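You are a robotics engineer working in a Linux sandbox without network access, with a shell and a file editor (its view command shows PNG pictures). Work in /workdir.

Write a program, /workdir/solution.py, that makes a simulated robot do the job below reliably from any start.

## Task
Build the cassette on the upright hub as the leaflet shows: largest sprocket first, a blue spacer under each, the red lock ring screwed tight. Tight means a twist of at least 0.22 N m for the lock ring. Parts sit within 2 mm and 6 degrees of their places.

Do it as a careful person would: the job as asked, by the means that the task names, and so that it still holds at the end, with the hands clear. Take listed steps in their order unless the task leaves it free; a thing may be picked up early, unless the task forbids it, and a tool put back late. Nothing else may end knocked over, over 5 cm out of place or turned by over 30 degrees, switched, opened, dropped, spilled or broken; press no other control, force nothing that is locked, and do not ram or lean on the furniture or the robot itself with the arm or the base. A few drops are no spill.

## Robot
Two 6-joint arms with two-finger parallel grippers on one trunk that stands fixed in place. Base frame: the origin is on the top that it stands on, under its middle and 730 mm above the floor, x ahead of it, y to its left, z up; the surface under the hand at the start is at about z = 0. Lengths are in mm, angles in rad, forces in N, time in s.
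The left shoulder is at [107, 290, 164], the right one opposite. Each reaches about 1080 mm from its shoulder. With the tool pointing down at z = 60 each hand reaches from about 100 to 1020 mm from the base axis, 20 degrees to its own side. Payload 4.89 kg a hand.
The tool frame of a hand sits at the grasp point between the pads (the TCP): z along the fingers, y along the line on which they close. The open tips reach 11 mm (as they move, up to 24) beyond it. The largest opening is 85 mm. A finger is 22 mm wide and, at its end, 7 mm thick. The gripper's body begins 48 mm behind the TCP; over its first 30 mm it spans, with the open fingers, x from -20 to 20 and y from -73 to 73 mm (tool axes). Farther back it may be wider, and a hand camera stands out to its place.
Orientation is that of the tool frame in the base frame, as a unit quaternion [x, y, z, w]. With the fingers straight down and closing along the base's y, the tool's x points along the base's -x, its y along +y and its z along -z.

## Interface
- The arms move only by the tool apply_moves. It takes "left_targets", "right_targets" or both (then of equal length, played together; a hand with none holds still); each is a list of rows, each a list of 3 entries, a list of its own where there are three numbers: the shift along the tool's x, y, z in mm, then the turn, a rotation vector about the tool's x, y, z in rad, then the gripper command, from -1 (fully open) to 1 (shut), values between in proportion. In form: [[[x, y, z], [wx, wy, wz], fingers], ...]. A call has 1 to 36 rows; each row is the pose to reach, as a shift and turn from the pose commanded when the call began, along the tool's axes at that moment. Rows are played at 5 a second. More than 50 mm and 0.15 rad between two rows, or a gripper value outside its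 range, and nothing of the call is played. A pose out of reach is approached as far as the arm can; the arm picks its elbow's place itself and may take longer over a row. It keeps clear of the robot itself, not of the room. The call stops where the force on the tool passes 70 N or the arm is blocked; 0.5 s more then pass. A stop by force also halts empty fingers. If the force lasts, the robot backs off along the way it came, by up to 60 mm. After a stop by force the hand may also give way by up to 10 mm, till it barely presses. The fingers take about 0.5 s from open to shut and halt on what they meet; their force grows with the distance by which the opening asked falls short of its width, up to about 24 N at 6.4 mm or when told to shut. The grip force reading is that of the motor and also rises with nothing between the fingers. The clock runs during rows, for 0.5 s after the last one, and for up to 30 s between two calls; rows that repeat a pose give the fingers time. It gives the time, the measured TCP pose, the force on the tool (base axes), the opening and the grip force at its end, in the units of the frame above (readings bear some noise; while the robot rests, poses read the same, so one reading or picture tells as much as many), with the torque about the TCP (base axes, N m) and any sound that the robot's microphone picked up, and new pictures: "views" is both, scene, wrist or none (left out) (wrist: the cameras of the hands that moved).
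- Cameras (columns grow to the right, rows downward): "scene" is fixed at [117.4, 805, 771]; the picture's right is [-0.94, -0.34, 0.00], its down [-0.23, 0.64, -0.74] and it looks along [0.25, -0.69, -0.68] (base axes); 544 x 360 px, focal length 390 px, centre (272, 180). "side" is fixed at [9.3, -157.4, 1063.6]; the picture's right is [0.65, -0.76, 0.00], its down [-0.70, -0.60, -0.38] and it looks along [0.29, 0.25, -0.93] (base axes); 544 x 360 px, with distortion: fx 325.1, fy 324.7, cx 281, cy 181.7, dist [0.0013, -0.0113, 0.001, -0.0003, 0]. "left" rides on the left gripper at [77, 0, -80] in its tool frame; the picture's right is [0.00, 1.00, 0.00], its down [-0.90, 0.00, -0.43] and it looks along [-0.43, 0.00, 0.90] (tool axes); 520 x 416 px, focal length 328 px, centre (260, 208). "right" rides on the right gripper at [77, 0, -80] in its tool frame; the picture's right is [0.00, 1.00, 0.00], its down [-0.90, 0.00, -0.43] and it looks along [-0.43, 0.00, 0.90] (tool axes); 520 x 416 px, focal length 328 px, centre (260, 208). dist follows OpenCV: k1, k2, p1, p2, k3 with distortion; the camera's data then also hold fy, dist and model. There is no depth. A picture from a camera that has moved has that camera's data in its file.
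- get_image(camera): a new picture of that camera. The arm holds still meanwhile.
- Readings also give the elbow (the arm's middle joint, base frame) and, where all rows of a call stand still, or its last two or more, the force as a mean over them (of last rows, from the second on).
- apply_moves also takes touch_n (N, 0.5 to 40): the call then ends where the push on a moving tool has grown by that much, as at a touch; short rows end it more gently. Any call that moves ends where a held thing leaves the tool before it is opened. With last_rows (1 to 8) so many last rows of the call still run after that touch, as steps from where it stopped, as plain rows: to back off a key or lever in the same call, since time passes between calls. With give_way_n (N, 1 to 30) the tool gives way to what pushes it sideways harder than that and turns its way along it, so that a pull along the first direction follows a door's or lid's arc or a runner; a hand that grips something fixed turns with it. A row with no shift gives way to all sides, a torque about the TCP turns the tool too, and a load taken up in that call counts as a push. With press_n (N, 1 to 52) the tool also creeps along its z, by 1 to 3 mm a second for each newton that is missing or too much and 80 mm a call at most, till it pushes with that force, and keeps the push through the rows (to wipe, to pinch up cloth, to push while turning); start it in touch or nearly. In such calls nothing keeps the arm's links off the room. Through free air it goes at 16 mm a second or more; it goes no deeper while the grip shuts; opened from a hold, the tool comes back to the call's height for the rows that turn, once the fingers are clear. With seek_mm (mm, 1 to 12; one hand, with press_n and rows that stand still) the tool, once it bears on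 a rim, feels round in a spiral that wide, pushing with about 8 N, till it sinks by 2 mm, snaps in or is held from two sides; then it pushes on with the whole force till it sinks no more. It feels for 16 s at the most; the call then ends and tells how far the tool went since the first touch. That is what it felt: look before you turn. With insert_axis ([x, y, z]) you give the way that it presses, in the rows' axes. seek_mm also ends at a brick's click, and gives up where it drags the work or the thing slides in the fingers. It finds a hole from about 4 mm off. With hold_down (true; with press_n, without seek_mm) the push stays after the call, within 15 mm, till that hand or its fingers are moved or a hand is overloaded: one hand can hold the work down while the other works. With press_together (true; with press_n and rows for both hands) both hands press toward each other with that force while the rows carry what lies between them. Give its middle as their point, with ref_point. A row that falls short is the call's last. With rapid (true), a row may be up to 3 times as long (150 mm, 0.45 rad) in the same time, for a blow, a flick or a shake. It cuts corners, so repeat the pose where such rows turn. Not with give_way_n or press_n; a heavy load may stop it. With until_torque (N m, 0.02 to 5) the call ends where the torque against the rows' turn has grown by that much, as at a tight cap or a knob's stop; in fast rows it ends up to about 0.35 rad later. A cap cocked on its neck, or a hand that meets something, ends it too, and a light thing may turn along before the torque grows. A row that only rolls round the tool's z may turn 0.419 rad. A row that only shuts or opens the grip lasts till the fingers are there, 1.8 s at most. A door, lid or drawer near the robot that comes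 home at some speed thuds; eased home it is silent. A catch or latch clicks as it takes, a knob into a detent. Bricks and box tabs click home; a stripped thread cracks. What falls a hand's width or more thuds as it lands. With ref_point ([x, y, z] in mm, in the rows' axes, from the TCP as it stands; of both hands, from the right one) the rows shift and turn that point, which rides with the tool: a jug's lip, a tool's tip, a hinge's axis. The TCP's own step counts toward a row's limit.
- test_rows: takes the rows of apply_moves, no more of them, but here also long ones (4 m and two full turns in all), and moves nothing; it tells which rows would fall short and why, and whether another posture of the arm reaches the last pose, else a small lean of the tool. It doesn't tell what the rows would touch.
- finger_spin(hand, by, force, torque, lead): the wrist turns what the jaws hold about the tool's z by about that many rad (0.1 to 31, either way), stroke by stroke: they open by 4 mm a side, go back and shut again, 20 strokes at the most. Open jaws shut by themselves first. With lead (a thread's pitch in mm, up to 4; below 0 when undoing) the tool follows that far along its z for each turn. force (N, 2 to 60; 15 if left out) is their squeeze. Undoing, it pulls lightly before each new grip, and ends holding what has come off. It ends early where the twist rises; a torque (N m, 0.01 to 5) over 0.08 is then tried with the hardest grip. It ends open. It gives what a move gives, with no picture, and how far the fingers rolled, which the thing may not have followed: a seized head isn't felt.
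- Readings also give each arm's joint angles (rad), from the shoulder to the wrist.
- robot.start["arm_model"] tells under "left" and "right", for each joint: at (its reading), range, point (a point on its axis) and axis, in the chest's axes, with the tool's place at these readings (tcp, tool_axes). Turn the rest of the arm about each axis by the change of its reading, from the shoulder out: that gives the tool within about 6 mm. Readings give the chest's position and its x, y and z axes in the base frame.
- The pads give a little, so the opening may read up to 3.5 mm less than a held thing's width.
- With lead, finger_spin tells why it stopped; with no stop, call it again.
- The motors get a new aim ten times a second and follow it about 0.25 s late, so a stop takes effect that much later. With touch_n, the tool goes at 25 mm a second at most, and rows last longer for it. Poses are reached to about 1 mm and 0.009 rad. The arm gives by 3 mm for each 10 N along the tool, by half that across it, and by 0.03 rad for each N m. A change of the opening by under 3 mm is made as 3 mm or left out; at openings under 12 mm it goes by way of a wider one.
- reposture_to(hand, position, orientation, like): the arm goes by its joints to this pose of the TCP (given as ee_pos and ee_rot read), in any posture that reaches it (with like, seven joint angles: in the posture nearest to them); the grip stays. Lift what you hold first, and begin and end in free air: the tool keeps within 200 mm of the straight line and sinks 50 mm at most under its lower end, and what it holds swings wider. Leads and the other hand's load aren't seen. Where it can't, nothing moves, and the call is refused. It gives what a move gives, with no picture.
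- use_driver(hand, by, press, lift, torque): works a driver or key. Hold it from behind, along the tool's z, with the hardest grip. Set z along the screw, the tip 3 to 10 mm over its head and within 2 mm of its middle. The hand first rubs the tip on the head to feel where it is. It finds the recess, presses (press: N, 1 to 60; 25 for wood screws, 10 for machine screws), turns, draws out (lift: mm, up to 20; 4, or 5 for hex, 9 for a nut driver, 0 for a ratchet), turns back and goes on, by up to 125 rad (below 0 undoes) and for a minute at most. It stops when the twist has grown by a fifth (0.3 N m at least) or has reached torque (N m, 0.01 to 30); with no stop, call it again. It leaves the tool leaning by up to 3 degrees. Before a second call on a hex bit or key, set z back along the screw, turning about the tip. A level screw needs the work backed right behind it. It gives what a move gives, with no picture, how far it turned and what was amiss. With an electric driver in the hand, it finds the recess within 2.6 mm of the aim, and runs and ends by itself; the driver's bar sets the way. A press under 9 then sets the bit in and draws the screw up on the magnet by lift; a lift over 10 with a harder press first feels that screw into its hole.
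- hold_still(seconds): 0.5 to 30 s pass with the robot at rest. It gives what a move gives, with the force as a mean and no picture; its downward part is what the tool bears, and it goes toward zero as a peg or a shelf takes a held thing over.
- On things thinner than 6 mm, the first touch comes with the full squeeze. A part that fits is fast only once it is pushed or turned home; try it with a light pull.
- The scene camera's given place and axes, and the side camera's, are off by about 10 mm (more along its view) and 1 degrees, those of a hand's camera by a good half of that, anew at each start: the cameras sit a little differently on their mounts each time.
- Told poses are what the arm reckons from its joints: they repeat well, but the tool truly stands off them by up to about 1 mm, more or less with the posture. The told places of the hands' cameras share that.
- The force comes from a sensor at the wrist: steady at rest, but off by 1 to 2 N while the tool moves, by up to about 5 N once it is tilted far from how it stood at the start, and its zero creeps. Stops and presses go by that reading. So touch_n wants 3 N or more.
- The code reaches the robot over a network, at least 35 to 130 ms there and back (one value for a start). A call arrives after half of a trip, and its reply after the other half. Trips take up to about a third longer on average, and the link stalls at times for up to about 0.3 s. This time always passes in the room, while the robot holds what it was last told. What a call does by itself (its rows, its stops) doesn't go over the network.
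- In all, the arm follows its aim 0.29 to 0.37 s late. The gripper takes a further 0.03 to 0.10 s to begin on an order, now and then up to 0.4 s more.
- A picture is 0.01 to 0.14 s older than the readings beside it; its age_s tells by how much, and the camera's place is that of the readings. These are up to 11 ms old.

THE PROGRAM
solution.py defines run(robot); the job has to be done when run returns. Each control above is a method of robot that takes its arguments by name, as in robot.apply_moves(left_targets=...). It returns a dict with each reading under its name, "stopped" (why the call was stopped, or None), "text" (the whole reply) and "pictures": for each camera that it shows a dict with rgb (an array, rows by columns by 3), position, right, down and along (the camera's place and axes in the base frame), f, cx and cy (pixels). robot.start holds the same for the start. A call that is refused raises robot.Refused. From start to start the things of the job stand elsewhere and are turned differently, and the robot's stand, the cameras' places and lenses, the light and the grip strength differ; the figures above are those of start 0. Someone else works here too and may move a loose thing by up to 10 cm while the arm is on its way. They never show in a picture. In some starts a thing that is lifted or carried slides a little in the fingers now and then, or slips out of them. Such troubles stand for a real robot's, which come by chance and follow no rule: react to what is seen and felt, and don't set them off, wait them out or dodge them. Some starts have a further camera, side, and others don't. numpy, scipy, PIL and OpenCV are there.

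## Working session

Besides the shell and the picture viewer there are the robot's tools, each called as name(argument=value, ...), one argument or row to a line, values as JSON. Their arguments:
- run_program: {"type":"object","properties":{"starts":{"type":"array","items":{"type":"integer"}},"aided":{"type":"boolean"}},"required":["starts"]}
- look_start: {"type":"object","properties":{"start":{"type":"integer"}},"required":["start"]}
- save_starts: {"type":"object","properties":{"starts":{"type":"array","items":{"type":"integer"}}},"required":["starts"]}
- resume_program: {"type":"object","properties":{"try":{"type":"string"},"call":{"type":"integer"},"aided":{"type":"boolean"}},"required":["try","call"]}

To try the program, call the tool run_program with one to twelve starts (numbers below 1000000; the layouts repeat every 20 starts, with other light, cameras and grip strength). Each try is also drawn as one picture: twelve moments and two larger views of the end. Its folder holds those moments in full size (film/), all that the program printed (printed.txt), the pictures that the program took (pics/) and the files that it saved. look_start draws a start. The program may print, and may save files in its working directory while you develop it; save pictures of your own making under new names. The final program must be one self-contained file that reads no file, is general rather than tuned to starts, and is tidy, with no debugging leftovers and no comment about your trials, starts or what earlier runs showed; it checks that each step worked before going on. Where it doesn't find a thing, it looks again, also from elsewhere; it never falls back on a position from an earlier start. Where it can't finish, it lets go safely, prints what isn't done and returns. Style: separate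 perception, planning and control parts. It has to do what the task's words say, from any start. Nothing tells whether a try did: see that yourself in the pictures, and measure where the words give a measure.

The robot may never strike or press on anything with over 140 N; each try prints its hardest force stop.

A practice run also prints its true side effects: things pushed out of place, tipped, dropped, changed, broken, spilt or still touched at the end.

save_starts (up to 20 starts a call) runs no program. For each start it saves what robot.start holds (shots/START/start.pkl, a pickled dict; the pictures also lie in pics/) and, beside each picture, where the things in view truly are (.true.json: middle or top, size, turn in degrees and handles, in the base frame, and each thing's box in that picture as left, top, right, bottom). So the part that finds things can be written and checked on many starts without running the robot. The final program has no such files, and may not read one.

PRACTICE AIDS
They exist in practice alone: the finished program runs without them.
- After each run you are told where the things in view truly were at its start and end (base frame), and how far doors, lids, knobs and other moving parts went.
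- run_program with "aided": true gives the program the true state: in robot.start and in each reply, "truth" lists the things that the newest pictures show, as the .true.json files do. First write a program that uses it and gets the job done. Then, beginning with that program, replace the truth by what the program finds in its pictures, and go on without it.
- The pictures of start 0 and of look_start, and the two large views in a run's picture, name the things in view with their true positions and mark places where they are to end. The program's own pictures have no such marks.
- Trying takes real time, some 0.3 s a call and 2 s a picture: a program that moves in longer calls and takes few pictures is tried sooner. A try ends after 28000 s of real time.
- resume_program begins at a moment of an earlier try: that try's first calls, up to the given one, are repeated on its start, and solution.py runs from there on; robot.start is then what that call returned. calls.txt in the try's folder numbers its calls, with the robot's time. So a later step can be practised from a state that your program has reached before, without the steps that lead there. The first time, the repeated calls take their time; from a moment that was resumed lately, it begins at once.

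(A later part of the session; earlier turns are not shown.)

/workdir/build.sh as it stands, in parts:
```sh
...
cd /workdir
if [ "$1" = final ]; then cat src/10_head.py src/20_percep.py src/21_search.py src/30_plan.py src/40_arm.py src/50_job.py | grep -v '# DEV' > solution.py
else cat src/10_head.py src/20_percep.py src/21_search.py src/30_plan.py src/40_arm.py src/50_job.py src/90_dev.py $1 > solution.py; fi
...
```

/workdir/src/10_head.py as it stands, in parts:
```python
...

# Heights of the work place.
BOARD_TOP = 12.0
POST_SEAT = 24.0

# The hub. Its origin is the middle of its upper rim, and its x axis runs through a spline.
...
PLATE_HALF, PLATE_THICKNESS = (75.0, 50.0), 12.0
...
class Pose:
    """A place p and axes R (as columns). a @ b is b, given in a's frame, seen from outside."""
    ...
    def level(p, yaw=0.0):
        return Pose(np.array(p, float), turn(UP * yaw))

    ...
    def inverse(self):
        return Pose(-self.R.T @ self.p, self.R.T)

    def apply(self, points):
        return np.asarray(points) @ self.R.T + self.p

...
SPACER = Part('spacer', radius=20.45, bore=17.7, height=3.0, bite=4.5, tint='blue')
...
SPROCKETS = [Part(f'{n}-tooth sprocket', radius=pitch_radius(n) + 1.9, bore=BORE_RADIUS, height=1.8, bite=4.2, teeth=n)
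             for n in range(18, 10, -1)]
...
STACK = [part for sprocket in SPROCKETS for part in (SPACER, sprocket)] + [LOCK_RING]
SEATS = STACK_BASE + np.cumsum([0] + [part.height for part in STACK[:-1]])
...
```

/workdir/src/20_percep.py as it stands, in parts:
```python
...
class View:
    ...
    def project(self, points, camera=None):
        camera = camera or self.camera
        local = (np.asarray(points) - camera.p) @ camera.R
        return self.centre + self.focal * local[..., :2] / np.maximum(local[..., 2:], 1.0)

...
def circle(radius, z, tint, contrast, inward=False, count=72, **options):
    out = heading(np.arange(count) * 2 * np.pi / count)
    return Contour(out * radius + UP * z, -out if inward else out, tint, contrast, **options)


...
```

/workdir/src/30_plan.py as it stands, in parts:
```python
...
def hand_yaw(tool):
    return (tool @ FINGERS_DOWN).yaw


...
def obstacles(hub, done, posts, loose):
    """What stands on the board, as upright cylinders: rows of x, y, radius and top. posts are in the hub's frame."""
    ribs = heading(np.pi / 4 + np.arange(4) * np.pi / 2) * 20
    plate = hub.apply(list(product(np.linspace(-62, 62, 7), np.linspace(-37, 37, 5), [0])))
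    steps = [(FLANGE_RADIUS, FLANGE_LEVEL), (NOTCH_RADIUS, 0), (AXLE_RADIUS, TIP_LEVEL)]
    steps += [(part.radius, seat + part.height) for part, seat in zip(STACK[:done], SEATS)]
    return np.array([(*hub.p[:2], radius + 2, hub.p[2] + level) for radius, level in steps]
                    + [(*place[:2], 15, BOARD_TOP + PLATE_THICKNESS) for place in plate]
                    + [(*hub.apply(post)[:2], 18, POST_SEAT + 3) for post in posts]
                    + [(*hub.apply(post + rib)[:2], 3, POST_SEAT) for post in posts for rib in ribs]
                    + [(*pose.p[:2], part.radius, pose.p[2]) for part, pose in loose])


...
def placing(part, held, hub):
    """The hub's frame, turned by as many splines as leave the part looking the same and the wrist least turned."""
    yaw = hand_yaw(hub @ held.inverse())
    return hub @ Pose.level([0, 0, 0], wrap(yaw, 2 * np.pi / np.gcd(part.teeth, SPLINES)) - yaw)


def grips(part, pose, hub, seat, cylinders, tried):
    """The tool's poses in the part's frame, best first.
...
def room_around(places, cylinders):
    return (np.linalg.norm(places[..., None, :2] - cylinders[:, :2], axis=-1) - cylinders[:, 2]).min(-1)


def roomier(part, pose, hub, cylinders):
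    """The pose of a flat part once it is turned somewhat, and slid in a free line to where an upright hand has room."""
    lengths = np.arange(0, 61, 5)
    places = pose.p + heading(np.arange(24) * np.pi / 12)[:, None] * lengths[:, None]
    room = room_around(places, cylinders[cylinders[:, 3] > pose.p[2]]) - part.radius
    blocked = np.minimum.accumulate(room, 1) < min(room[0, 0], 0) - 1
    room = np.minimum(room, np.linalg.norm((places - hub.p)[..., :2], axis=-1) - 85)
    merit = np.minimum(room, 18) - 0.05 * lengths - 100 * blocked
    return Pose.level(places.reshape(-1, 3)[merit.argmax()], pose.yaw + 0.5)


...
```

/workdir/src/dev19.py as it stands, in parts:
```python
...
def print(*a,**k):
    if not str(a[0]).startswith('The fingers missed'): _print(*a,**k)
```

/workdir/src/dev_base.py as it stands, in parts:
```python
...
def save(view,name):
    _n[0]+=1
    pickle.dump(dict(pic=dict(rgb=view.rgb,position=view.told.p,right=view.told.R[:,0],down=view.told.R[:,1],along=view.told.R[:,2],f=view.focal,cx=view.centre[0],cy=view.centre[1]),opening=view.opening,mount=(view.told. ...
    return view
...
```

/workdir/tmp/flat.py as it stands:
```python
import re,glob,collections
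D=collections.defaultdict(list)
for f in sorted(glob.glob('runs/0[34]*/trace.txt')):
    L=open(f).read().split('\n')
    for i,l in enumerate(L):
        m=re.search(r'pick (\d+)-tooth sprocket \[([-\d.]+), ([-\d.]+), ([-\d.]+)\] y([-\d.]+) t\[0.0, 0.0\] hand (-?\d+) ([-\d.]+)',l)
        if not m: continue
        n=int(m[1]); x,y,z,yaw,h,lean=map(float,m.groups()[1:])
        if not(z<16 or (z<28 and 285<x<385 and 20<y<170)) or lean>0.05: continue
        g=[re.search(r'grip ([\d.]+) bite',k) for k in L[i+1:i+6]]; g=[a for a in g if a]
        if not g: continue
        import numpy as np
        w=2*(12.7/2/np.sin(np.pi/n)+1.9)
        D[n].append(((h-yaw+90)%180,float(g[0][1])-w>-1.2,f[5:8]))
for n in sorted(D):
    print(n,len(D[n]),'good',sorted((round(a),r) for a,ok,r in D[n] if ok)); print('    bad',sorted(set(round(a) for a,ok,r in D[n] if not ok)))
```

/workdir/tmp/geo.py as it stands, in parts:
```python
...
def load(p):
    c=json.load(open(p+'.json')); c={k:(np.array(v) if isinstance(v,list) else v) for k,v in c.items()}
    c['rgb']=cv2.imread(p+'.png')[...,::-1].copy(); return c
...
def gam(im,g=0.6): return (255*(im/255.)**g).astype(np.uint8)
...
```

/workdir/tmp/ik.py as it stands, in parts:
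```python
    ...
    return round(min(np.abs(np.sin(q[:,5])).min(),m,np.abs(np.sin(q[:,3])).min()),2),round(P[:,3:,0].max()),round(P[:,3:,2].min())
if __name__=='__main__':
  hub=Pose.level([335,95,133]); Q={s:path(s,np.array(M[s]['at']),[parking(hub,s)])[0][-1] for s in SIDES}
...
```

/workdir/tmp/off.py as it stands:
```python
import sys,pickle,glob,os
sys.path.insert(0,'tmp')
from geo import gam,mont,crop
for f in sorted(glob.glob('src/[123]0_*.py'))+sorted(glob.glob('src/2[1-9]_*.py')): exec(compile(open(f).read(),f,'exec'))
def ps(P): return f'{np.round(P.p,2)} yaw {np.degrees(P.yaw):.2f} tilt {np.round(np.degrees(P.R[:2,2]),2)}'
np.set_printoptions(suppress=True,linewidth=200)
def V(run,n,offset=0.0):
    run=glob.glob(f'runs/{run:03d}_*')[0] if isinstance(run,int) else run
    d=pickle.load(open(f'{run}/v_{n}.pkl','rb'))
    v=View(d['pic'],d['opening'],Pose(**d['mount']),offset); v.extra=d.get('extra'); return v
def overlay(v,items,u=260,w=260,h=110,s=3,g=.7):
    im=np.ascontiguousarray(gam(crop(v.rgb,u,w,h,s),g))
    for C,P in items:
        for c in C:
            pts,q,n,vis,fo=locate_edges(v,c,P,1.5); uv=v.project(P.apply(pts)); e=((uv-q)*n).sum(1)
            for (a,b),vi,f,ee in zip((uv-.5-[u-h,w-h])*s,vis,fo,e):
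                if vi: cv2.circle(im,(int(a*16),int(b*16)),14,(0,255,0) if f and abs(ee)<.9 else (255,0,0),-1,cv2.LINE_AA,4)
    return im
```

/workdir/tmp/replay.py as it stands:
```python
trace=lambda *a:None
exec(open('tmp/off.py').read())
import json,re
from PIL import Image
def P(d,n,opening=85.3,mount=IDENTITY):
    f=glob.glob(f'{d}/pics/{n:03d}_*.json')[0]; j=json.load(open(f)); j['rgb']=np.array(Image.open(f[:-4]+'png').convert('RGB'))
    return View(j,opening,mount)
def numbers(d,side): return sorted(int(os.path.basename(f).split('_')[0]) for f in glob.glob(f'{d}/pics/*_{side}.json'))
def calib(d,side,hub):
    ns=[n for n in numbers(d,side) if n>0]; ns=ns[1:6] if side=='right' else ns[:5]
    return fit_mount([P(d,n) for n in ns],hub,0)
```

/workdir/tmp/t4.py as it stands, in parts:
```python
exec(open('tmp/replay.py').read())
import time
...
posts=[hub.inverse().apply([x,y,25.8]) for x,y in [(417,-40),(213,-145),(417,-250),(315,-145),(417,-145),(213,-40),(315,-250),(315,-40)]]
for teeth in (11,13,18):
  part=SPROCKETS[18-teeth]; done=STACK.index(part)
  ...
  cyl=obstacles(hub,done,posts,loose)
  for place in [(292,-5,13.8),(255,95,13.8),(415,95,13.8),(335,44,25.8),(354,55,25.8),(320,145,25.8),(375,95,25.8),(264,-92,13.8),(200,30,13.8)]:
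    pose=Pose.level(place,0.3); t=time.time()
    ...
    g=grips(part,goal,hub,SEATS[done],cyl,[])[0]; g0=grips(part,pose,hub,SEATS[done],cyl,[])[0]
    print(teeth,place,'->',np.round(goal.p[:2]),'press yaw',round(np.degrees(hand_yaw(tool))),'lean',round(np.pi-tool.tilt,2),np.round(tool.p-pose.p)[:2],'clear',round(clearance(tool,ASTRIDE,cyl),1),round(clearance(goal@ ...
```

```bash
cd /workdir; sed -i "s#runs/0\[34\]\*/trace.txt#runs/049*/trace.txt#" tmp/flat.py; python tmp/flat.py; echo; awk '/LAID \(362/{f=1} f' runs/049_start5/trace.txt | grep -E "LAID|pick|grip|press|TROUBLE|survey" | cut -c1-150 | head -40; echo;  awk '/LAID \(415/{f=1} f' runs/049_start1/trace.txt | cut -c1-150 | head -24; echo; grep -B7 "held thing left" runs/049_start5/trace.txt | grep -B7 TROUBLE | cut -c1-150
```

```text
11 18 good [(44, '049'), (116, '049'), (123, '049'), (144, '049')]
    bad [3, 97, 130, 136, 137, 143, 150, 156, 157, 163]
13 6 good [(144, '049'), (150, '049'), (150, '049'), (157, '049')]
    bad [163]
17 19 good [(10, '049'), (143, '049')]
    bad [3, 4, 10, 17, 23, 30, 37, 43, 50, 150, 156, 163, 170, 176, 177]
18 4 good [(103, '049')]
    bad [24, 50, 83]

[509 #3 v42] LAID (362, 52, 24) [([381.0, 34.0, 26.0], 120.0, 20)]
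[519 #3 v42] press [361.3, 51.3, 25.8] y107.7 t[0.0, 0.0] to [421.3, 51.3, 25.8] y136.4 t[0.0, 0.0] hand 88 0.0 [-24.   9.] 0.3 [-0.3 -0.2  1.1]
[536 #3 v42] TROUBLE the right hand did not get through (out of reach)
[546 #3 v45] survey right False 12[ 314 -251   27] 16[ 416 -252   26] 11[314 -42  25] 15[ 314 -146   26] 13[212 -41  25] 14[ 416 -147   26] 17[421  33
[608 #3 v49] pick 17-tooth sprocket [421.1, 34.5, 13.1] y122.7 t[0.0, 0.0] hand -51 0.4
[614 #3 v49] grip 68.4 bite 0.6 [ 0.3 -4.9 14.5] [ 2.4  0.  -9.6]
[632 #3 v49] press [421.1, 34.5, 13.1] y122.7 t[0.0, 0.0] to [447.0, 49.5, 13.1] y151.4 t[0.0, 0.0] hand 23 0.0 [ -4. -25.] 1.4 [-0.7 -0.1  0.8]
[651 #3 v51] pick 17-tooth sprocket [445.0, 47.3, 13.2] y148.0 t[0.0, 0.0] hand -72 0.0
[656 #3 v51] grip 69.6 bite -2.1 [0.  0.  0.8] [ 0.3 -0.7 -6.6]
[674 #3 v51] press [445.0, 47.3, 13.2] y148.0 t[0.0, 0.0] to [445.0, 47.3, 13.2] y176.7 t[0.0, 0.0] hand 28 0.0 [0. 0.] 1.0 [-0.1 -0.3  1.1]
[692 #3 v53] pick 17-tooth sprocket [447.0, 48.5, 14.0] y158.7 t[0.0, 0.0] hand -68 0.0
[697 #3 v53] grip 69.1 bite -0.7 [-1.  -0.2  2.2] [-0.1  0.1 -5.8]
[715 #3 v53] press [447.0, 48.5, 14.0] y158.7 t[0.0, 0.0] to [447.0, 48.5, 14.0] y-172.7 t[0.0, 0.0] hand 39 0.0 [0. 0.] 0.5 [-0.3  0.2  1.4]
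[733 #3 v55] pick 17-tooth sprocket [447.9, 48.0, 13.2] y163.4 t[0.0, 0.0] hand -70 0.0
[738 #3 v55] grip 69.6 bite -1.5 [-0.8  0.   1.1] [ 0.3 -0.7 -5.9]
[756 #3 v55] press [447.9, 48.0, 13.2] y163.4 t[0.0, 0.0] to [447.9, 48.0, 13.2] y-168.0 t[0.0, 0.0] hand 23 0.0 [0. 0.] 1.3 [-0.2 -0.3  1.4]
[774 #3 v57] pick 17-tooth sprocket [449.3, 48.5, 13.2] y166.4 t[0.0, 0.0] hand -74 0.0
[778 #3 v57] grip 69.1 bite -4.8 [-0.8 -0.2  0.2] [-0.1 -0.1 -9.1]
[796 #3 v57] press [449.3, 48.5, 13.2] y166.4 t[0.0, 0.0] to [449.3, 48.5, 13.2] y-165.0 t[0.0, 0.0] hand 26 0.0 [0. 0.] 1.0 [-0.4  0.   1.1]
[814 #3 v59] pick 17-tooth sprocket [449.7, 48.4, 14.0] y169.6 t[0.0, 0.0] hand -77 0.0
[819 #3 v59] grip 69.1 bite -0.5 [-0.5 -0.5  1.3] [-0.3 -0.5 -5.7]
[837 #3 v59] press [449.7, 48.4, 14.0] y169.6 t[0.0, 0.0] to [449.7, 48.4, 14.0] y-161.7 t[0.0, 0.0] hand 30 0.0 [0. 0.] 0.5 [-0.6 -0.1  1. ]
[854 #3 v61] pick 17-tooth sprocket [451.5, 48.3, 13.4] y173.9 t[0.0, 0.0] hand -79 0.0
[860 #3 v61] grip 69.1 bite -1.7 [-0.8 -0.5  0.2] [-0.  -0.2 -6.4]
[878 #3 v61] press [451.5, 48.3, 13.4] y173.9 t[0.0, 0.0] to [451.5, 48.3, 13.4] y-157.5 t[0.0, 0.0] hand 34 0.0 [0. 0.] 1.0 [-0.4  0.   1.2]
[896 #3 v63] pick 17-tooth sprocket [454.0, 49.5, 13.1] y-176.0 t[0.0, 0.0] hand -76 0.0
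[901 #3 v63] grip 69.1 bite -5.1 [-0.8 -0.3  0. ] [-0.3  0.3 -9.2]
[919 #3 v63] press [454.0, 49.5, 13.1] y-176.0 t[0.0, 0.0] to [454.0, 49.5, 13.1] y-147.4 t[0.0, 0.0] hand 24 0.0 [0. 0.] 1.0 [-0.6  0.   0.9]
[936 #3 v65] pick 17-tooth sprocket [454.7, 49.6, 13.5] y-170.8 t[0.0, 0.0] hand -77 0.0
[942 #3 v65] grip 69.1 bite -2.2 [-0.8 -0.2 -0.1] [-0.3 -0.5 -6.6]
[959 #3 v65] press [454.7, 49.6, 13.5] y-170.8 t[0.0, 0.0] to [454.7, 49.6, 13.5] y-142.2 t[0.0, 0.0] hand 29 0.0 [0. 0.] 1.0 [-0.8 -0.5  1.6]
[977 #3 v67] pick 17-tooth sprocket [455.6, 50.1, 13.7] y-163.5 t[0.0, 0.0] hand -77 0.0
[983 #3 v67] grip 68.9 bite -0.3 [-0.8 -0.5  0.4] [ 0.5 -0.1 -5.1]
[1001 #3 v67] press [455.6, 50.1, 13.7] y-163.5 t[0.0, 0.0] to [455.6, 50.1, 13.7] y-134.9 t[0.0, 0.0] hand 36 0.0 [0. 0.] 0.6 [-0.9 -0.3  1.3]
[1019 #3 v69] pick 17-tooth sprocket [459.5, 51.4, 13.6] y-155.7 t[0.0, 0.0] hand -76 0.0
[1024 #3 v69] grip 69.1 bite -1.8 [-0.6 -0.1  0.2] [ 0.1 -0.5 -6.3]
[1042 #3 v69] press [459.5, 51.4, 13.6] y-155.7 t[0.0, 0.0] to [459.5, 51.4, 13.6] y-127.0 t[0.0, 0.0] hand 24 0.0 [0. 0.] 0.9 [-0.7 -0.2  1.4]
[1059 #3 v71] pick 17-tooth sprocket [460.0, 51.0, 13.4] y-148.0 t[0.0, 0.0] hand -75 0.0
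[1065 #3 v71] grip 69.6 bite -1.5 [-0.4 -0.4 -0.1] [ 0.4 -0.1 -6. ]
[1068 #3 v71] TROUBLE the fingers keep missing the 17-tooth sprocket

[300 #11 v31] LAID (415, 95, 12) [([417.0, 95.0, 13.0], 58.0, 0)]
[357 #11 v35] pick 13-tooth sprocket [416.0, 94.9, 12.8] y58.2 t[0.0, 0.0] hand 25 0.55
[359 #11 v35] stop left [424.5, 97.7, 33.2] y24.8 t[27.1, 12.6] [ 1.   0.4 -0.2] stopped in row 7 (left hand): the force on the tool changed by as muc
[362 #11 v35] grip 54.4 bite 0.8 [0.  1.5 4.6] [ 4.1 -0.7 -8.6]
[383 #11 v35] stop left [430.4, 106.5, 37.1] y-141.7 t[-0.1, 0.2] [0.4 0.7 1. ] stopped in row 10 (left hand): the force on the tool changed by as muc
[383 #11 v35] press [416.0, 94.9, 12.8] y58.2 t[0.0, 0.0] to [441.0, 94.9, 12.8] y86.8 t[0.0, 0.0] hand -142 0.0 [16. -6.] 0.9 [0.4 0.7 1. ]
[385 #11 v35] slid [-0.1 -0.3  0.9] [-1.5 -0.1  6.1]
[386 #11 v35] expect [440.7, 94.5, 12.8] y86.7 t[0.0, 0.0]
[399 #11 v37] TROUBLE the 13-tooth sprocket lies out of reach
[417 #11 v40] survey right False 13[434  92  12] 12[ 314 -250   25] 11[314 -40  25] 14[ 416 -145   24]
[441 #11 v42] pick 13-tooth sprocket [433.8, 92.6, 11.8] y80.4 t[0.0, 0.0] hand 134 0.0
[444 #11 v42] stop right [434.6, 93.1, 29.5] y133.8 t[-0.0, -0.1] [ 0.4 -0.4  0.7] stopped in row 7 (right hand): the force on the tool changed by as 
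[446 #11 v42] grip 56.8 bite 0.6 [-1.8 -1.9  5.9] [ 0.5 -0.3 -3.9]
[465 #11 v42] LAID (264, -92, 12) [([263.0, -92.0, 13.0], -53.0, 0)]
[475 #11 v44] pick 13-tooth sprocket [262.2, -92.4, 12.2] y-53.3 t[0.0, 0.0] hand 20 0.0
[478 #11 v44] stop right [261.5, -92.4, 29.9] y19.8 t[-0.2, 0.2] [ 0.6 -1.2  1.2] stopped in row 7 (right hand): the force on the tool changed by as m
[480 #11 v44] grip 52.0 bite 0.6 [ 1.7 -4.6 10.6] [-0.1 -0.3 -6. ]
[496 #11 v44] stop right [262.6, -92.3, 36.5] y-13.1 t[0.5, -0.1] [-0.1 -0.3  0.7] stopped in row 10 (right hand): the force on the tool changed by as
[496 #11 v44] press [262.2, -92.4, 12.2] y-53.3 t[0.0, 0.0] to [262.2, -92.4, 12.2] y-24.7 t[0.0, 0.0] hand -13 0.0 [0. 0.] 0.9 [-0.1 -0.3  0.7]
[498 #11 v44] slid [-0.6  0.1  1. ] [-0.7 -0.2  6.5]
[499 #11 v44] expect [261.6, -92.3, 12.2] y-25.2 t[0.0, 0.0]
[511 #11 v46] pick 13-tooth sprocket [260.9, -88.9, 11.8] y-36.5 t[0.0, 0.0] hand 24 0.0
[514 #11 v46] stop right [260.5, -88.8, 29.4] y23.4 t[-0.1, -0.0] [ 0.4 -0.3  1.3] stopped in row 8 (right hand): the force on the tool changed by as 
[517 #11 v46] grip 56.8 bite 0.2 [-1.  -2.1  8.6] [-0.1  0.4 -4.3]

[236 #3 v25] stop right [202.8, 46.6, 37.4] y-9.4 t[0.1, 0.2] [-0.3  0.4  0.8] stopped in row 10 (right hand): the force on the tool changed by as muc
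[236 #3 v25] press [202.7, 46.4, 13.4] y-89.2 t[0.0, 0.0] to [202.7, 46.4, 13.4] y-60.6 t[0.0, 0.0] hand -9 0.0 [0. 0.] 0.6 [-0.3  0.4  0.8]
[238 #3 v25] slid [0.1 0.  0.5] [-0.6 -0.6  5.7]
[239 #3 v25] expect [202.8, 46.4, 13.4] y-60.4 t[0.0, 0.0]
[252 #3 v27] pick 17-tooth sprocket [204.4, 54.9, 13.4] y-84.0 t[0.0, 0.0] hand 16 0.0
[258 #3 v27] grip 73.7 bite -1.1 [-1.4 -2.9 18.5] [-0.6  0.4 -3.5]
[260 #3 v27] stop right [203.9, 54.2, 59.1] y16.0 t[-0.3, -0.0] [-0.4  0.3 -0.5] stopped in row 4 (right hand): the held thing left the tool; the comm
[260 #3 v27] TROUBLE the right hand did not get through (stopped in row 4 (right hand): the held thing left the tool; the commanded pose is now the me
```

```bash
cd /workdir && python - <<'E'
import json,glob
seen=set()
for f in sorted(glob.glob('shots/0/**/*.true.json',recursive=True))+sorted(glob.glob('shots/2/**/*.true.json',recursive=True))+sorted(glob.glob('shots/4/**/*.true.json',recursive=True)):
    d=json.load(open(f)); d=d if isinstance(d,list) else d.get('things',d)
    for t in d:
        n=t['name']
        if 'sprocket' in n or 'spacer' in n: continue
        k=(f.split('/')[1],n)
        if k not in seen: seen.add(k); print(k,{a:b for a,b in t.items() if a not in('name','box')})
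E
```

```text
(no output)
```

View /workdir/runs/049_start5/film.png

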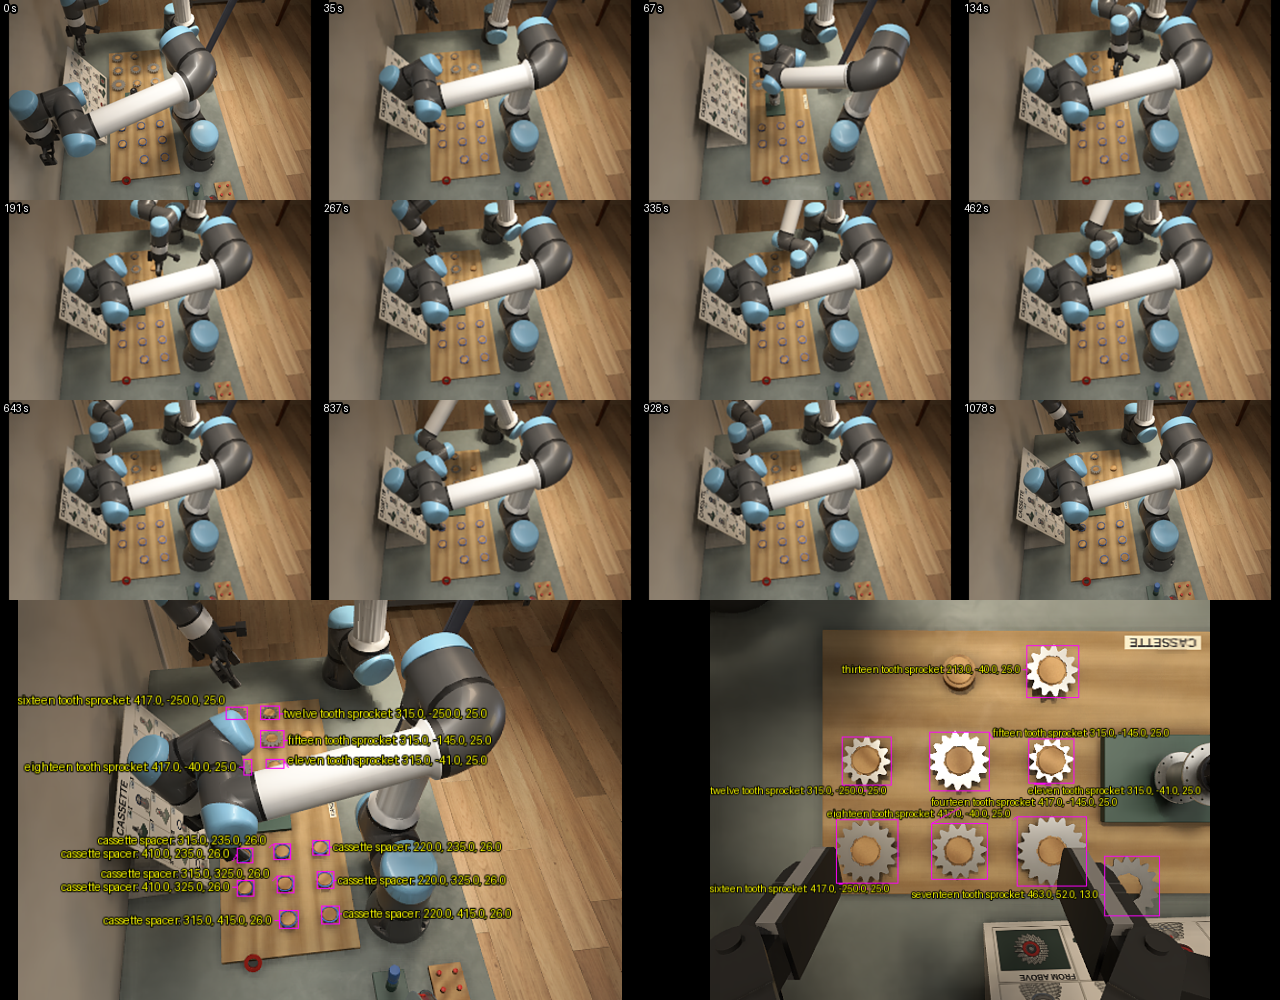

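```bash
cd /workdir && python - <<'E'
from PIL import Image
a=Image.open('start0/pics/000_scene.png').convert('RGB'); b=Image.open('start0/pics/000_side.png').convert('RGB')
im=Image.new('RGB',(1088,1440)); im.paste(a.resize((1088,720),Image.LANCZOS),(0,0)); im.paste(b.resize((1088,720),Image.LANCZOS),(0,720)); im.save('tmp/a.png')
E
ls shots/0 shots/0/pics 2>/dev/null | head
```

```text
shots/0:
pics
start.pkl

shots/0/pics:
000_left.json
000_left.png
000_left.true.json
000_right.json
000_right.png
```

View /workdir/tmp/a.png

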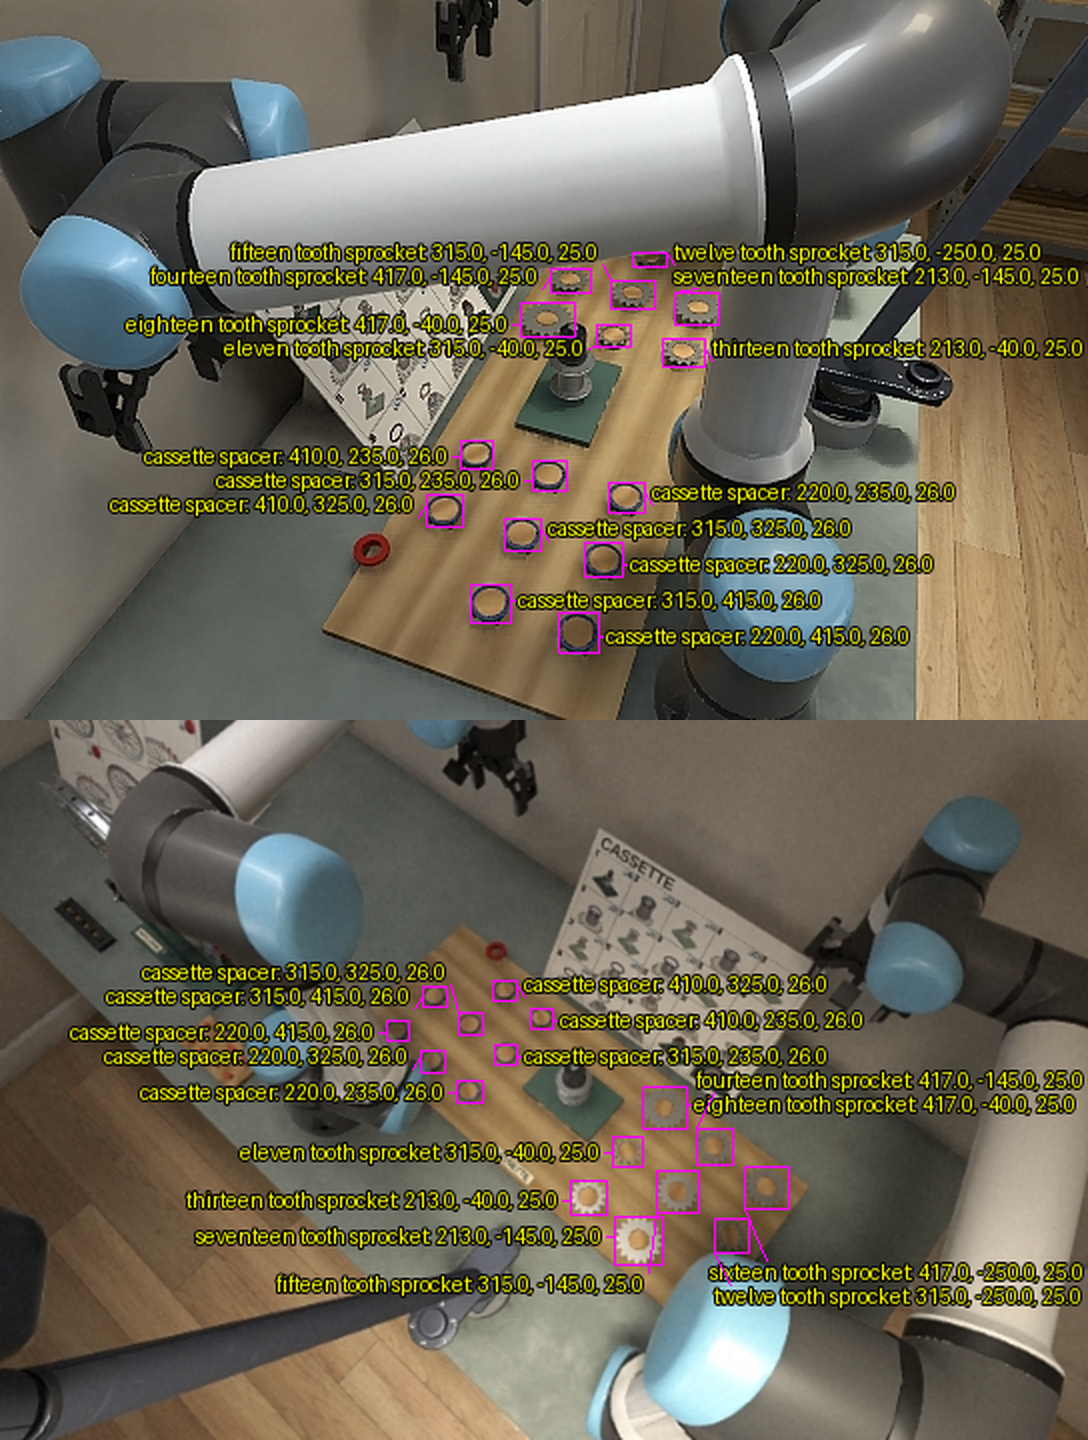

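```bash
cd /workdir && python - <<'E'
import json,numpy as np
def ray(f,u,v):
    j=json.load(open(f)); r=np.array(j['along'])+np.array(j['right'])*(u-j['cx'])/j['f']+np.array(j['down'])*(v-j['cy'])/j['f']; return np.array(j['position']),r
def at(p,r,ax,val): return np.round(p+r*(val-p[ax])/r[ax])
sc,sd='start0/pics/000_scene.json','start0/pics/000_side.json'
bl=at(*ray(sc,194,236),2,3); print('bottom left',bl)
br=at(*ray(sd,735/2,375/2),2,3); print('bottom right',br)
print('top left',at(*ray(sd,599/2,109/2),1,bl[1]),'top right',at(*ray(sd,815/2,238/2),1,br[1]), at(*ray(sc,415/2,118/2),1,br[1]))
print('hub plate corner check',at(*ray(sc,515/2,428/2),2,24),'board corner',at(*ray(sc,323/2,631/2),2,12))
E
awk '/LAID \(362/{f=1} f' runs/049_start5/trace.txt | sed -n 1,30p | cut -c1-200
```

```text
bottom left [513. 280.   3.]
bottom right [ 520. -117.    3.]
top left [604. 280. 292.] top right [ 405. -117.  565.] [ 639. -117.  277.]
hub plate corner check [382. 174.  24.] board corner [471. 498.  12.]
[509 #3 v42] LAID (362, 52, 24) [([381.0, 34.0, 26.0], 120.0, 20)]
[519 #3 v42] stop right [360.9, 26.5, 49.5] y88.1 t[-0.2, -0.2] [-0.3 -0.2  1.1] stopped in row 10 (right hand): the force on the tool changed by as much as was asked; the commanded pose now lies on t
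[519 #3 v42] press [361.3, 51.3, 25.8] y107.7 t[0.0, 0.0] to [421.3, 51.3, 25.8] y136.4 t[0.0, 0.0] hand 88 0.0 [-24.   9.] 0.3 [-0.3 -0.2  1.1]
[524 #3 v42] slid [-0.  -0.4 -1.4] [-0.9 -0.1 -0.3]
[525 #3 v42] expect [421.2, 50.9, 25.8] y136.4 t[0.0, 0.0]
[536 #3 v42] stop right [422.8, 48.0, 195.2] y-136.4 t[0.1, -0.1] [-0.3  0.1  0.1] None
[536 #3 v42] TROUBLE the right hand did not get through (out of reach)
[546 #3 v45] survey right False 12[ 314 -251   27] 16[ 416 -252   26] 11[314 -42  25] 15[ 314 -146   26] 13[212 -41  25] 14[ 416 -147   26] 17[421  33  13] 18[417 -42  25]
[608 #3 v49] pick 17-tooth sprocket [421.1, 34.5, 13.1] y122.7 t[0.0, 0.0] hand -51 0.4
[610 #3 v49] stop right [424.8, 30.5, 28.8] y-50.3 t[14.3, -17.0] [-0.3 -0.4  2. ] stopped in row 8 (right hand): the force on the tool changed by as much as was asked; the commanded pose now lies on 
[614 #3 v49] grip 68.4 bite 0.6 [ 0.3 -4.9 14.5] [ 2.4  0.  -9.6]
[632 #3 v49] stop right [444.9, 44.1, 37.9] y22.8 t[0.2, -0.4] [-0.7 -0.1  0.8] stopped in row 11 (right hand): the force on the tool changed by as much as was asked; the commanded pose now lies on th
[632 #3 v49] press [421.1, 34.5, 13.1] y122.7 t[0.0, 0.0] to [447.0, 49.5, 13.1] y151.4 t[0.0, 0.0] hand 23 0.0 [ -4. -25.] 1.4 [-0.7 -0.1  0.8]
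[635 #3 v49] slid [-1.1 -0.5  1.2] [-2.7 -2.2  6.1]
[636 #3 v49] expect [445.7, 48.9, 13.1] y151.1 t[0.0, 0.0]
[651 #3 v51] pick 17-tooth sprocket [445.0, 47.3, 13.2] y148.0 t[0.0, 0.0] hand -72 0.0
[653 #3 v51] stop right [444.3, 47.4, 30.3] y-71.9 t[0.1, 0.1] [-0.5 -0.2  0.1] stopped in row 7 (right hand): the force on the tool changed by as much as was asked; the commanded pose now lies on the
[656 #3 v51] grip 69.6 bite -2.1 [0.  0.  0.8] [ 0.3 -0.7 -6.6]
[674 #3 v51] stop right [444.9, 47.0, 37.6] y27.7 t[-0.1, 0.2] [-0.1 -0.3  1.1] stopped in row 11 (right hand): the force on the tool changed by as much as was asked; the commanded pose now lies on th
[674 #3 v51] press [445.0, 47.3, 13.2] y148.0 t[0.0, 0.0] to [445.0, 47.3, 13.2] y176.7 t[0.0, 0.0] hand 28 0.0 [0. 0.] 1.0 [-0.1 -0.3  1.1]
[675 #3 v51] slid [0.4 0.4 0.8] [-1.3 -0.3  5.2]
[676 #3 v51] expect [445.4, 47.7, 13.2] y176.5 t[0.0, 0.0]
[692 #3 v53] pick 17-tooth sprocket [447.0, 48.5, 14.0] y158.7 t[0.0, 0.0] hand -68 0.0
[694 #3 v53] stop right [446.9, 48.4, 29.9] y-68.0 t[-0.3, 0.0] [-0.7 -0.2  0.1] stopped in row 7 (right hand): the force on the tool changed by as much as was asked; the commanded pose now lies on th
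[697 #3 v53] grip 69.1 bite -0.7 [-1.  -0.2  2.2] [-0.1  0.1 -5.8]
[715 #3 v53] stop right [447.6, 48.5, 37.9] y38.7 t[0.4, -0.1] [-0.3  0.2  1.4] stopped in row 11 (right hand): the force on the tool changed by as much as was asked; the commanded pose now lies on th
[715 #3 v53] press [447.0, 48.5, 14.0] y158.7 t[0.0, 0.0] to [447.0, 48.5, 14.0] y-172.7 t[0.0, 0.0] hand 39 0.0 [0. 0.] 0.5 [-0.3  0.2  1.4]
[716 #3 v53] slid [-0.6  0.5  0.2] [-1.4  0.8  5.1]
[718 #3 v53] expect [446.5, 49.1, 14.0] y-172.4 t[0.0, 0.0]
[733 #3 v55] pick 17-tooth sprocket [447.9, 48.0, 13.2] y163.4 t[0.0, 0.0] hand -70 0.0
```

```bash
cd /workdir && export OMP_NUM_THREADS=1 && python - <<'E'
p='src/10_head.py'; s=open(p).read()
s=s.replace("""# Heights of the work place.
BOARD_TOP = 12.0
POST_SEAT = 24.0
""","""# Heights of the work place. The leaflet leans away behind the hub: how far off it is, up to which height.
BOARD_TOP = 12.0
POST_SEAT = 24.0
LEAFLET = ((153.0, 40.0), (170.0, 120.0), (195.0, 280.0))
""")
open(p,'w').write(s)
p='src/30_plan.py'; s=open(p).read()
s=s.replace('''"""What stands on the board, as upright''','''"""What stands in the way, as upright''')
s=s.replace("""                    + [(*place[:2], 15, BOARD_TOP + PLATE_THICKNESS) for place in plate]
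""","""                    + [(*place[:2], 15, BOARD_TOP + PLATE_THICKNESS) for place in plate]
                    + [(*hub.p[:2] + [x + 50, y], 50, top) for x, top in LEAFLET for y in range(-160, 161, 32)]
""")
open(p,'w').write(s)
s=open('tmp/t4.py').read()
s=s.replace("for place in [","for place in [(430,40,13.8),(450,150,13.8),(465,60,13.8),(415,95,13.8),(362,52,25.8)] or [").replace("(11,13,18)","(11,17)").replace("'after',","'after yaw',round(np.degrees(hand_yaw(goal@g))),")
open('tmp/t4.py','w').write(s)
E
python tmp/t4.py
cat > tmp/t6.py <<'E'
exec(open('tmp/replay.py').read())
import importlib.util
spec=importlib.util.spec_from_file_location('old','old/solution_run045.py'); O=importlib.util.module_from_spec(spec); sys.modules['old']=O; spec.loader.exec_module(O)
hub=Pose.level([335,95,132.8],-np.pi/2)
SP={18:(417,-40,-90),17:(213,-145,-73),16:(417,-250,-56),15:(315,-145,-39),14:(417,-145,-22),13:(213,-40,-5),12:(315,-250,12),11:(315,-40,29)}
SC=[(220,235),(220,325),(220,415),(315,235),(315,325),(315,415),(410,235),(410,325)]
posts=[hub.inverse().apply([x,y,25.8]) for x,y,*_ in list(SP.values())+SC]
for done,part in enumerate(STACK[:-1]):
    if part.teeth: x,y,a=SP[part.teeth]
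    else: (x,y),a=SC[done//2],20
    pose=Pose.level([x,y,24+part.height],np.radians(a))
    loose=[(SPROCKETS[18-n],Pose.level([x,y,25.8])) for n,(x,y,_) in SP.items() if STACK.index(SPROCKETS[18-n])>done]+[(SPACER,Pose.level([x,y,27])) for x,y in SC[done//2+1:]]
    out=[]
    for M in (O,sys.modules['__main__']):
        k=M.STACK[done]; cyl=M.obstacles(hub,done,posts,loose); hs=M.grips(k,pose,hub,SEATS[done],cyl,[])
        out.append([(round(np.degrees(hand_yaw(pose@h))),round(np.degrees(hand_yaw(placing(part,h.inverse(),hub)@h))),round(np.pi-(pose@h).tilt,2)) for h in hs[:3]])
    print(part.name[:9],*out)
E
python tmp/t6.py
```

```text
11 (430, 40, 13.8) -> [430.  40.] press yaw 57 lean 0.0 [0. 0.] clear -1.0 -2.5 | grip before lean 0.0 4.5 after yaw 93 0.0 1.8 0.76
11 (450, 150, 13.8) -> [446. 152.] press yaw -43 lean 0.0 [-10.   9.] clear 1.2 -2.3 | grip before lean 0.0 9.8 after yaw -21 0.0 8.3 0.69
11 (465, 60, 13.8) -> [445.  60.] press yaw 37 lean 0.35 [-9. -7.] clear 2.1 -2.7 | grip before lean 0.22 -1.7 after yaw 33 0.0 3.2 0.73
11 (415, 95, 13.8) -> [440.  95.] press yaw 57 lean 0.15 [3. 5.] clear -8.4 -9.9 | grip before lean 0.55 -3.2 after yaw 53 0.0 -5.0 0.66
11 (362, 52, 25.8) -> [414.  22.] press yaw -43 lean 0.55 [ 12. -11.] clear 1.8 -0.0 | grip before lean 0.22 -4.7 after yaw 119 0.0 3.4 0.74
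17 (430, 40, 13.8) -> [437.  47.] press yaw -23 lean 0.15 [17. -7.] clear 1.3 -2.5 | grip before lean 0.0 4.5 after yaw 33 0.0 5.6 0.66
17 (450, 150, 13.8) -> [434. 208.] press yaw -23 lean 0.0 [0. 0.] clear 9.8 17.4 | grip before lean 0.0 7.3 after yaw 46 0.0 5.6 0.67
17 (465, 60, 13.8) -> [439.  45.] press yaw 37 lean 0.0 [-20. -15.] clear 0.2 2.7 | grip before lean 0.55 5.5 after yaw 39 0.0 2.4 0.73
17 (415, 95, 13.8) -> [437. 108.] press yaw -43 lean 0.15 [ 13. -12.] clear -4.8 -0.8 | grip before lean 0.22 -3.3 after yaw 13 0.22 -0.4 0.78
17 (362, 52, 25.8) -> [420.  36.] press yaw 77 lean 0.0 [ -6. -25.] clear 1.8 4.2 | grip before lean 0.22 -2.3 after yaw 26 0.22 2.1 0.77
spacer [(0, 10, 0.0), (-7, 3, 0.0), (8, 18, 0.0)] [(0, 10, 0.0), (0, 10, 0.22), (0, 10, 0.22)]
18-tooth  [(0, 0, 0.0), (-7, -7, 0.0), (7, 7, 0.0)] [(-3, -3, 0.0), (3, 3, 0.0), (10, 10, 0.0)]
spacer [(0, 10, 0.0), (-7, 3, 0.0), (8, 18, 0.0)] [(0, 10, 0.0), (0, 10, 0.22), (0, 10, 0.22)]
17-tooth  [(6, -11, 0.0), (17, 0, 0.0), (-4, -21, 0.0)] [(7, -10, 0.0), (14, -3, 0.0), (0, -17, 0.0)]
spacer [(0, 10, 0.0), (-7, 3, 0.0), (8, 18, 0.0)] [(0, 10, 0.0), (0, 10, 0.22), (0, 10, 0.22)]
16-tooth  [(12, -22, 0.0), (34, 0, 0.0), (19, -15, 0.0)] [(17, -17, 0.0), (11, -23, 0.0), (24, -10, 0.0)]
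spacer [(0, 10, 0.0), (-7, 3, 0.0), (8, 18, 0.0)] [(0, 10, 0.0), (0, 10, 0.22), (0, 10, 0.22)]
15-tooth  [(27, -24, 0.0), (15, -36, 0.0), (39, -12, 0.0)] [(28, -23, 0.0), (21, -30, 0.0), (34, -17, 0.0)]
spacer [(0, 10, 0.0), (-7, 3, 0.0), (8, 18, 0.0)] [(0, 10, 0.0), (0, 10, 0.22), (0, 10, 0.22)]
14-tooth  [(42, -26, 0.0), (17, -51, 0.0), (36, -32, 0.0)] [(31, -37, 0.0), (38, -30, 0.0), (25, -43, 0.0)]
spacer [(0, 10, 0.0), (-7, 3, 0.0), (8, 18, 0.0)] [(0, 10, 0.0), (0, 10, 0.22), (0, 10, 0.22)]
13-tooth  [(43, -42, 0.0), (30, -55, 0.0), (57, -28, 0.0)] [(42, -43, 0.0), (48, -37, 0.0), (35, -50, 0.0)]
spacer [(0, 10, 0.0), (-7, 3, 0.0), (8, 18, 0.0)] [(0, 10, 0.0), (0, 10, 0.22), (0, 10, 0.22)]
12-tooth  [(-18, 0, 0.0), (-10, 8, 0.0), (12, 30, 0.0)] [(-8, 10, 0.0), (-15, 3, 0.0), (-1, 17, 0.0)]
spacer [(0, 10, 0.0), (-7, 3, 0.0), (8, 18, 0.0)] [(0, 10, 0.0), (0, 10, 0.22), (0, 10, 0.22)]
11-tooth  [(54, -65, 0.0), (70, -49, 0.0), (37, -82, 0.0)] [(62, -57, 0.0), (69, -50, 0.0), (56, -63, 0.0)]
```

```bash
cd /workdir && export OMP_NUM_THREADS=1 && grep -hE "pick (spacer|lock)" runs/042_*/trace.txt | sed -E 's/.*pick ([a-z ]+) \[([0-9-]+)[0-9.]*, ([0-9-]+)[0-9.]*,.* hand (.*)/\1 \2 \3 \4/' | awk '{if($1=="lock"){print "ring",$5,$6}else{print int(($2+5)/10)*10,int(($3+2)/10)*10,$4,$5}}' | sort | uniq -c | awk '{printf "%s | ",$0}' | tr -s ' '; echo
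python - <<'E'
p='src/30_plan.py'; s=open(p).read()
s=s.replace("""    room = np.minimum(room, np.linalg.norm((places - hub.p)[..., :2], axis=-1) - 85)
""","""    room = np.minimum(room, room_around(places, np.array([(hub.p[0] + x, hub.p[1], 85) for x in (0, 55)])))
""")
s=s.replace('''slid in a free line to where an upright hand has room."""
''','''slid in a free line to where an upright hand has room.

    The hand needs more of it behind the hub, since its camera stands out toward the robot.
    """
''')
open(p,'w').write(s)
E
python tmp/t4.py
```

```text
 10 220 230 0 0.0 | 1 220 320 -1 0.4 | 9 220 320 0 0.4 | 1 220 410 0 0.3 | 9 220 410 0 0.4 | 1 270 180 0 0.0 | 1 270 230 0 0.0 | 1 270 270 0 0.0 | 1 270 320 0 0.22 | 1 270 360 0 0.22 | 1 270 410 0 0.22 | 1 310 230 0 0.0 | 2 310 320 0 0.0 | 2 310 410 0 0.0 | 1 320 230 -1 0.0 | 7 320 230 0 0.0 | 1 320 230 1 0.0 | 1 320 320 -1 0.0 | 7 320 320 0 0.0 | 1 320 410 -1 0.0 | 7 320 410 0 0.0 | 1 370 180 0 0.0 | 1 370 230 0 0.0 | 1 370 270 0 0.0 | 1 370 320 0 0.0 | 1 370 360 0 0.0 | 1 370 410 0 0.0 | 1 410 230 -1 0.0 | 9 410 230 0 0.0 | 1 410 320 -1 0.0 | 9 410 320 0 0.0 | 1 460 180 0 0.0 | 1 460 230 0 0.0 | 1 460 270 0 0.0 | 1 460 320 0 0.0 | 8 ring 0 0.0 | 1 ring 45 0.0 | 1 ring 90 0.43 | 1 ring 90 0.53 | 
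11 (430, 40, 13.8) -> [445.  14.] press yaw 17 lean 0.0 [-13.  -4.] clear -2.2 3.1 | grip before lean 0.0 4.5 after yaw 33 0.0 4.0 0.76
11 (450, 150, 13.8) -> [440. 189.] press yaw -43 lean 0.0 [-10.   9.] clear 1.2 21.3 | grip before lean 0.0 9.8 after yaw -1 0.0 9.7 0.76
11 (465, 60, 13.8) -> [452.  12.] press yaw -23 lean 0.0 [0. 0.] clear -7.0 9.7 | grip before lean 0.22 -1.7 after yaw 26 0.0 4.5 0.75
11 (415, 95, 13.8) -> [457. 137.] press yaw -23 lean 0.15 [ 6. -2.] clear -13.4 -8.6 | grip before lean 0.55 -3.2 after yaw -27 0.22 4.4 0.72
11 (362, 52, 25.8) -> [362.  -3.] press yaw -43 lean 0.55 [ 12. -11.] clear 1.8 1.8 | grip before lean 0.22 -4.7 after yaw 79 0.0 4.4 0.71
17 (430, 40, 13.8) -> [442.  18.] press yaw 17 lean 0.0 [0. 0.] clear -4.8 -1.5 | grip before lean 0.0 4.5 after yaw 33 0.0 6.4 0.77
17 (450, 150, 13.8) -> [434. 208.] press yaw -23 lean 0.0 [0. 0.] clear 9.8 17.4 | grip before lean 0.0 7.3 after yaw 46 0.0 5.6 0.68
17 (465, 60, 13.8) -> [442.  21.] press yaw 37 lean 0.35 [-18. -14.] clear 1.3 4.3 | grip before lean 0.55 5.5 after yaw 39 0.0 1.9 0.75
17 (415, 95, 13.8) -> [457. 137.] press yaw -43 lean 0.0 [0. 0.] clear -5.9 -5.4 | grip before lean 0.22 -3.3 after yaw -27 0.22 0.6 0.77
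17 (362, 52, 25.8) -> [362.   2.] press yaw 77 lean 0.0 [ -6. -25.] clear 1.8 1.9 | grip before lean 0.22 -2.3 after yaw 93 0.0 4.5 0.73
```

```bash
cd /workdir && export OMP_NUM_THREADS=1 && cat > tmp/t7.py <<'E'
exec(open('tmp/off.py').read())
from PIL import Image
ims=[]
for n in (1,43,44,51):
    v=V('runs/049_start5',n); im=cv2.resize(v.rgb,None,fx=1.5,fy=1.5); im=np.ascontiguousarray(gam(im,.7))
    for x,z,c in ((490,0,(255,0,0)),(500,12,(0,255,0)),(520,60,(0,0,255))):
        for y in range(-140,300,10):
            u=v.project(np.array([x,y,z],float))*1.5; cv2.circle(im,(int(u[0]),int(u[1])),1,c,-1)
    print(n,np.round(v.camera.p)); ims.append(im)
Image.fromarray(np.vstack([np.hstack(ims[:2]),np.hstack(ims[2:])])).save('tmp/a.png')
E
python tmp/t7.py
```

```text
1 [369.  50. 400.]
43 [359. -32. 382.]
44 [ 389. -171.  381.]
51 [426. 119. 131.]
```

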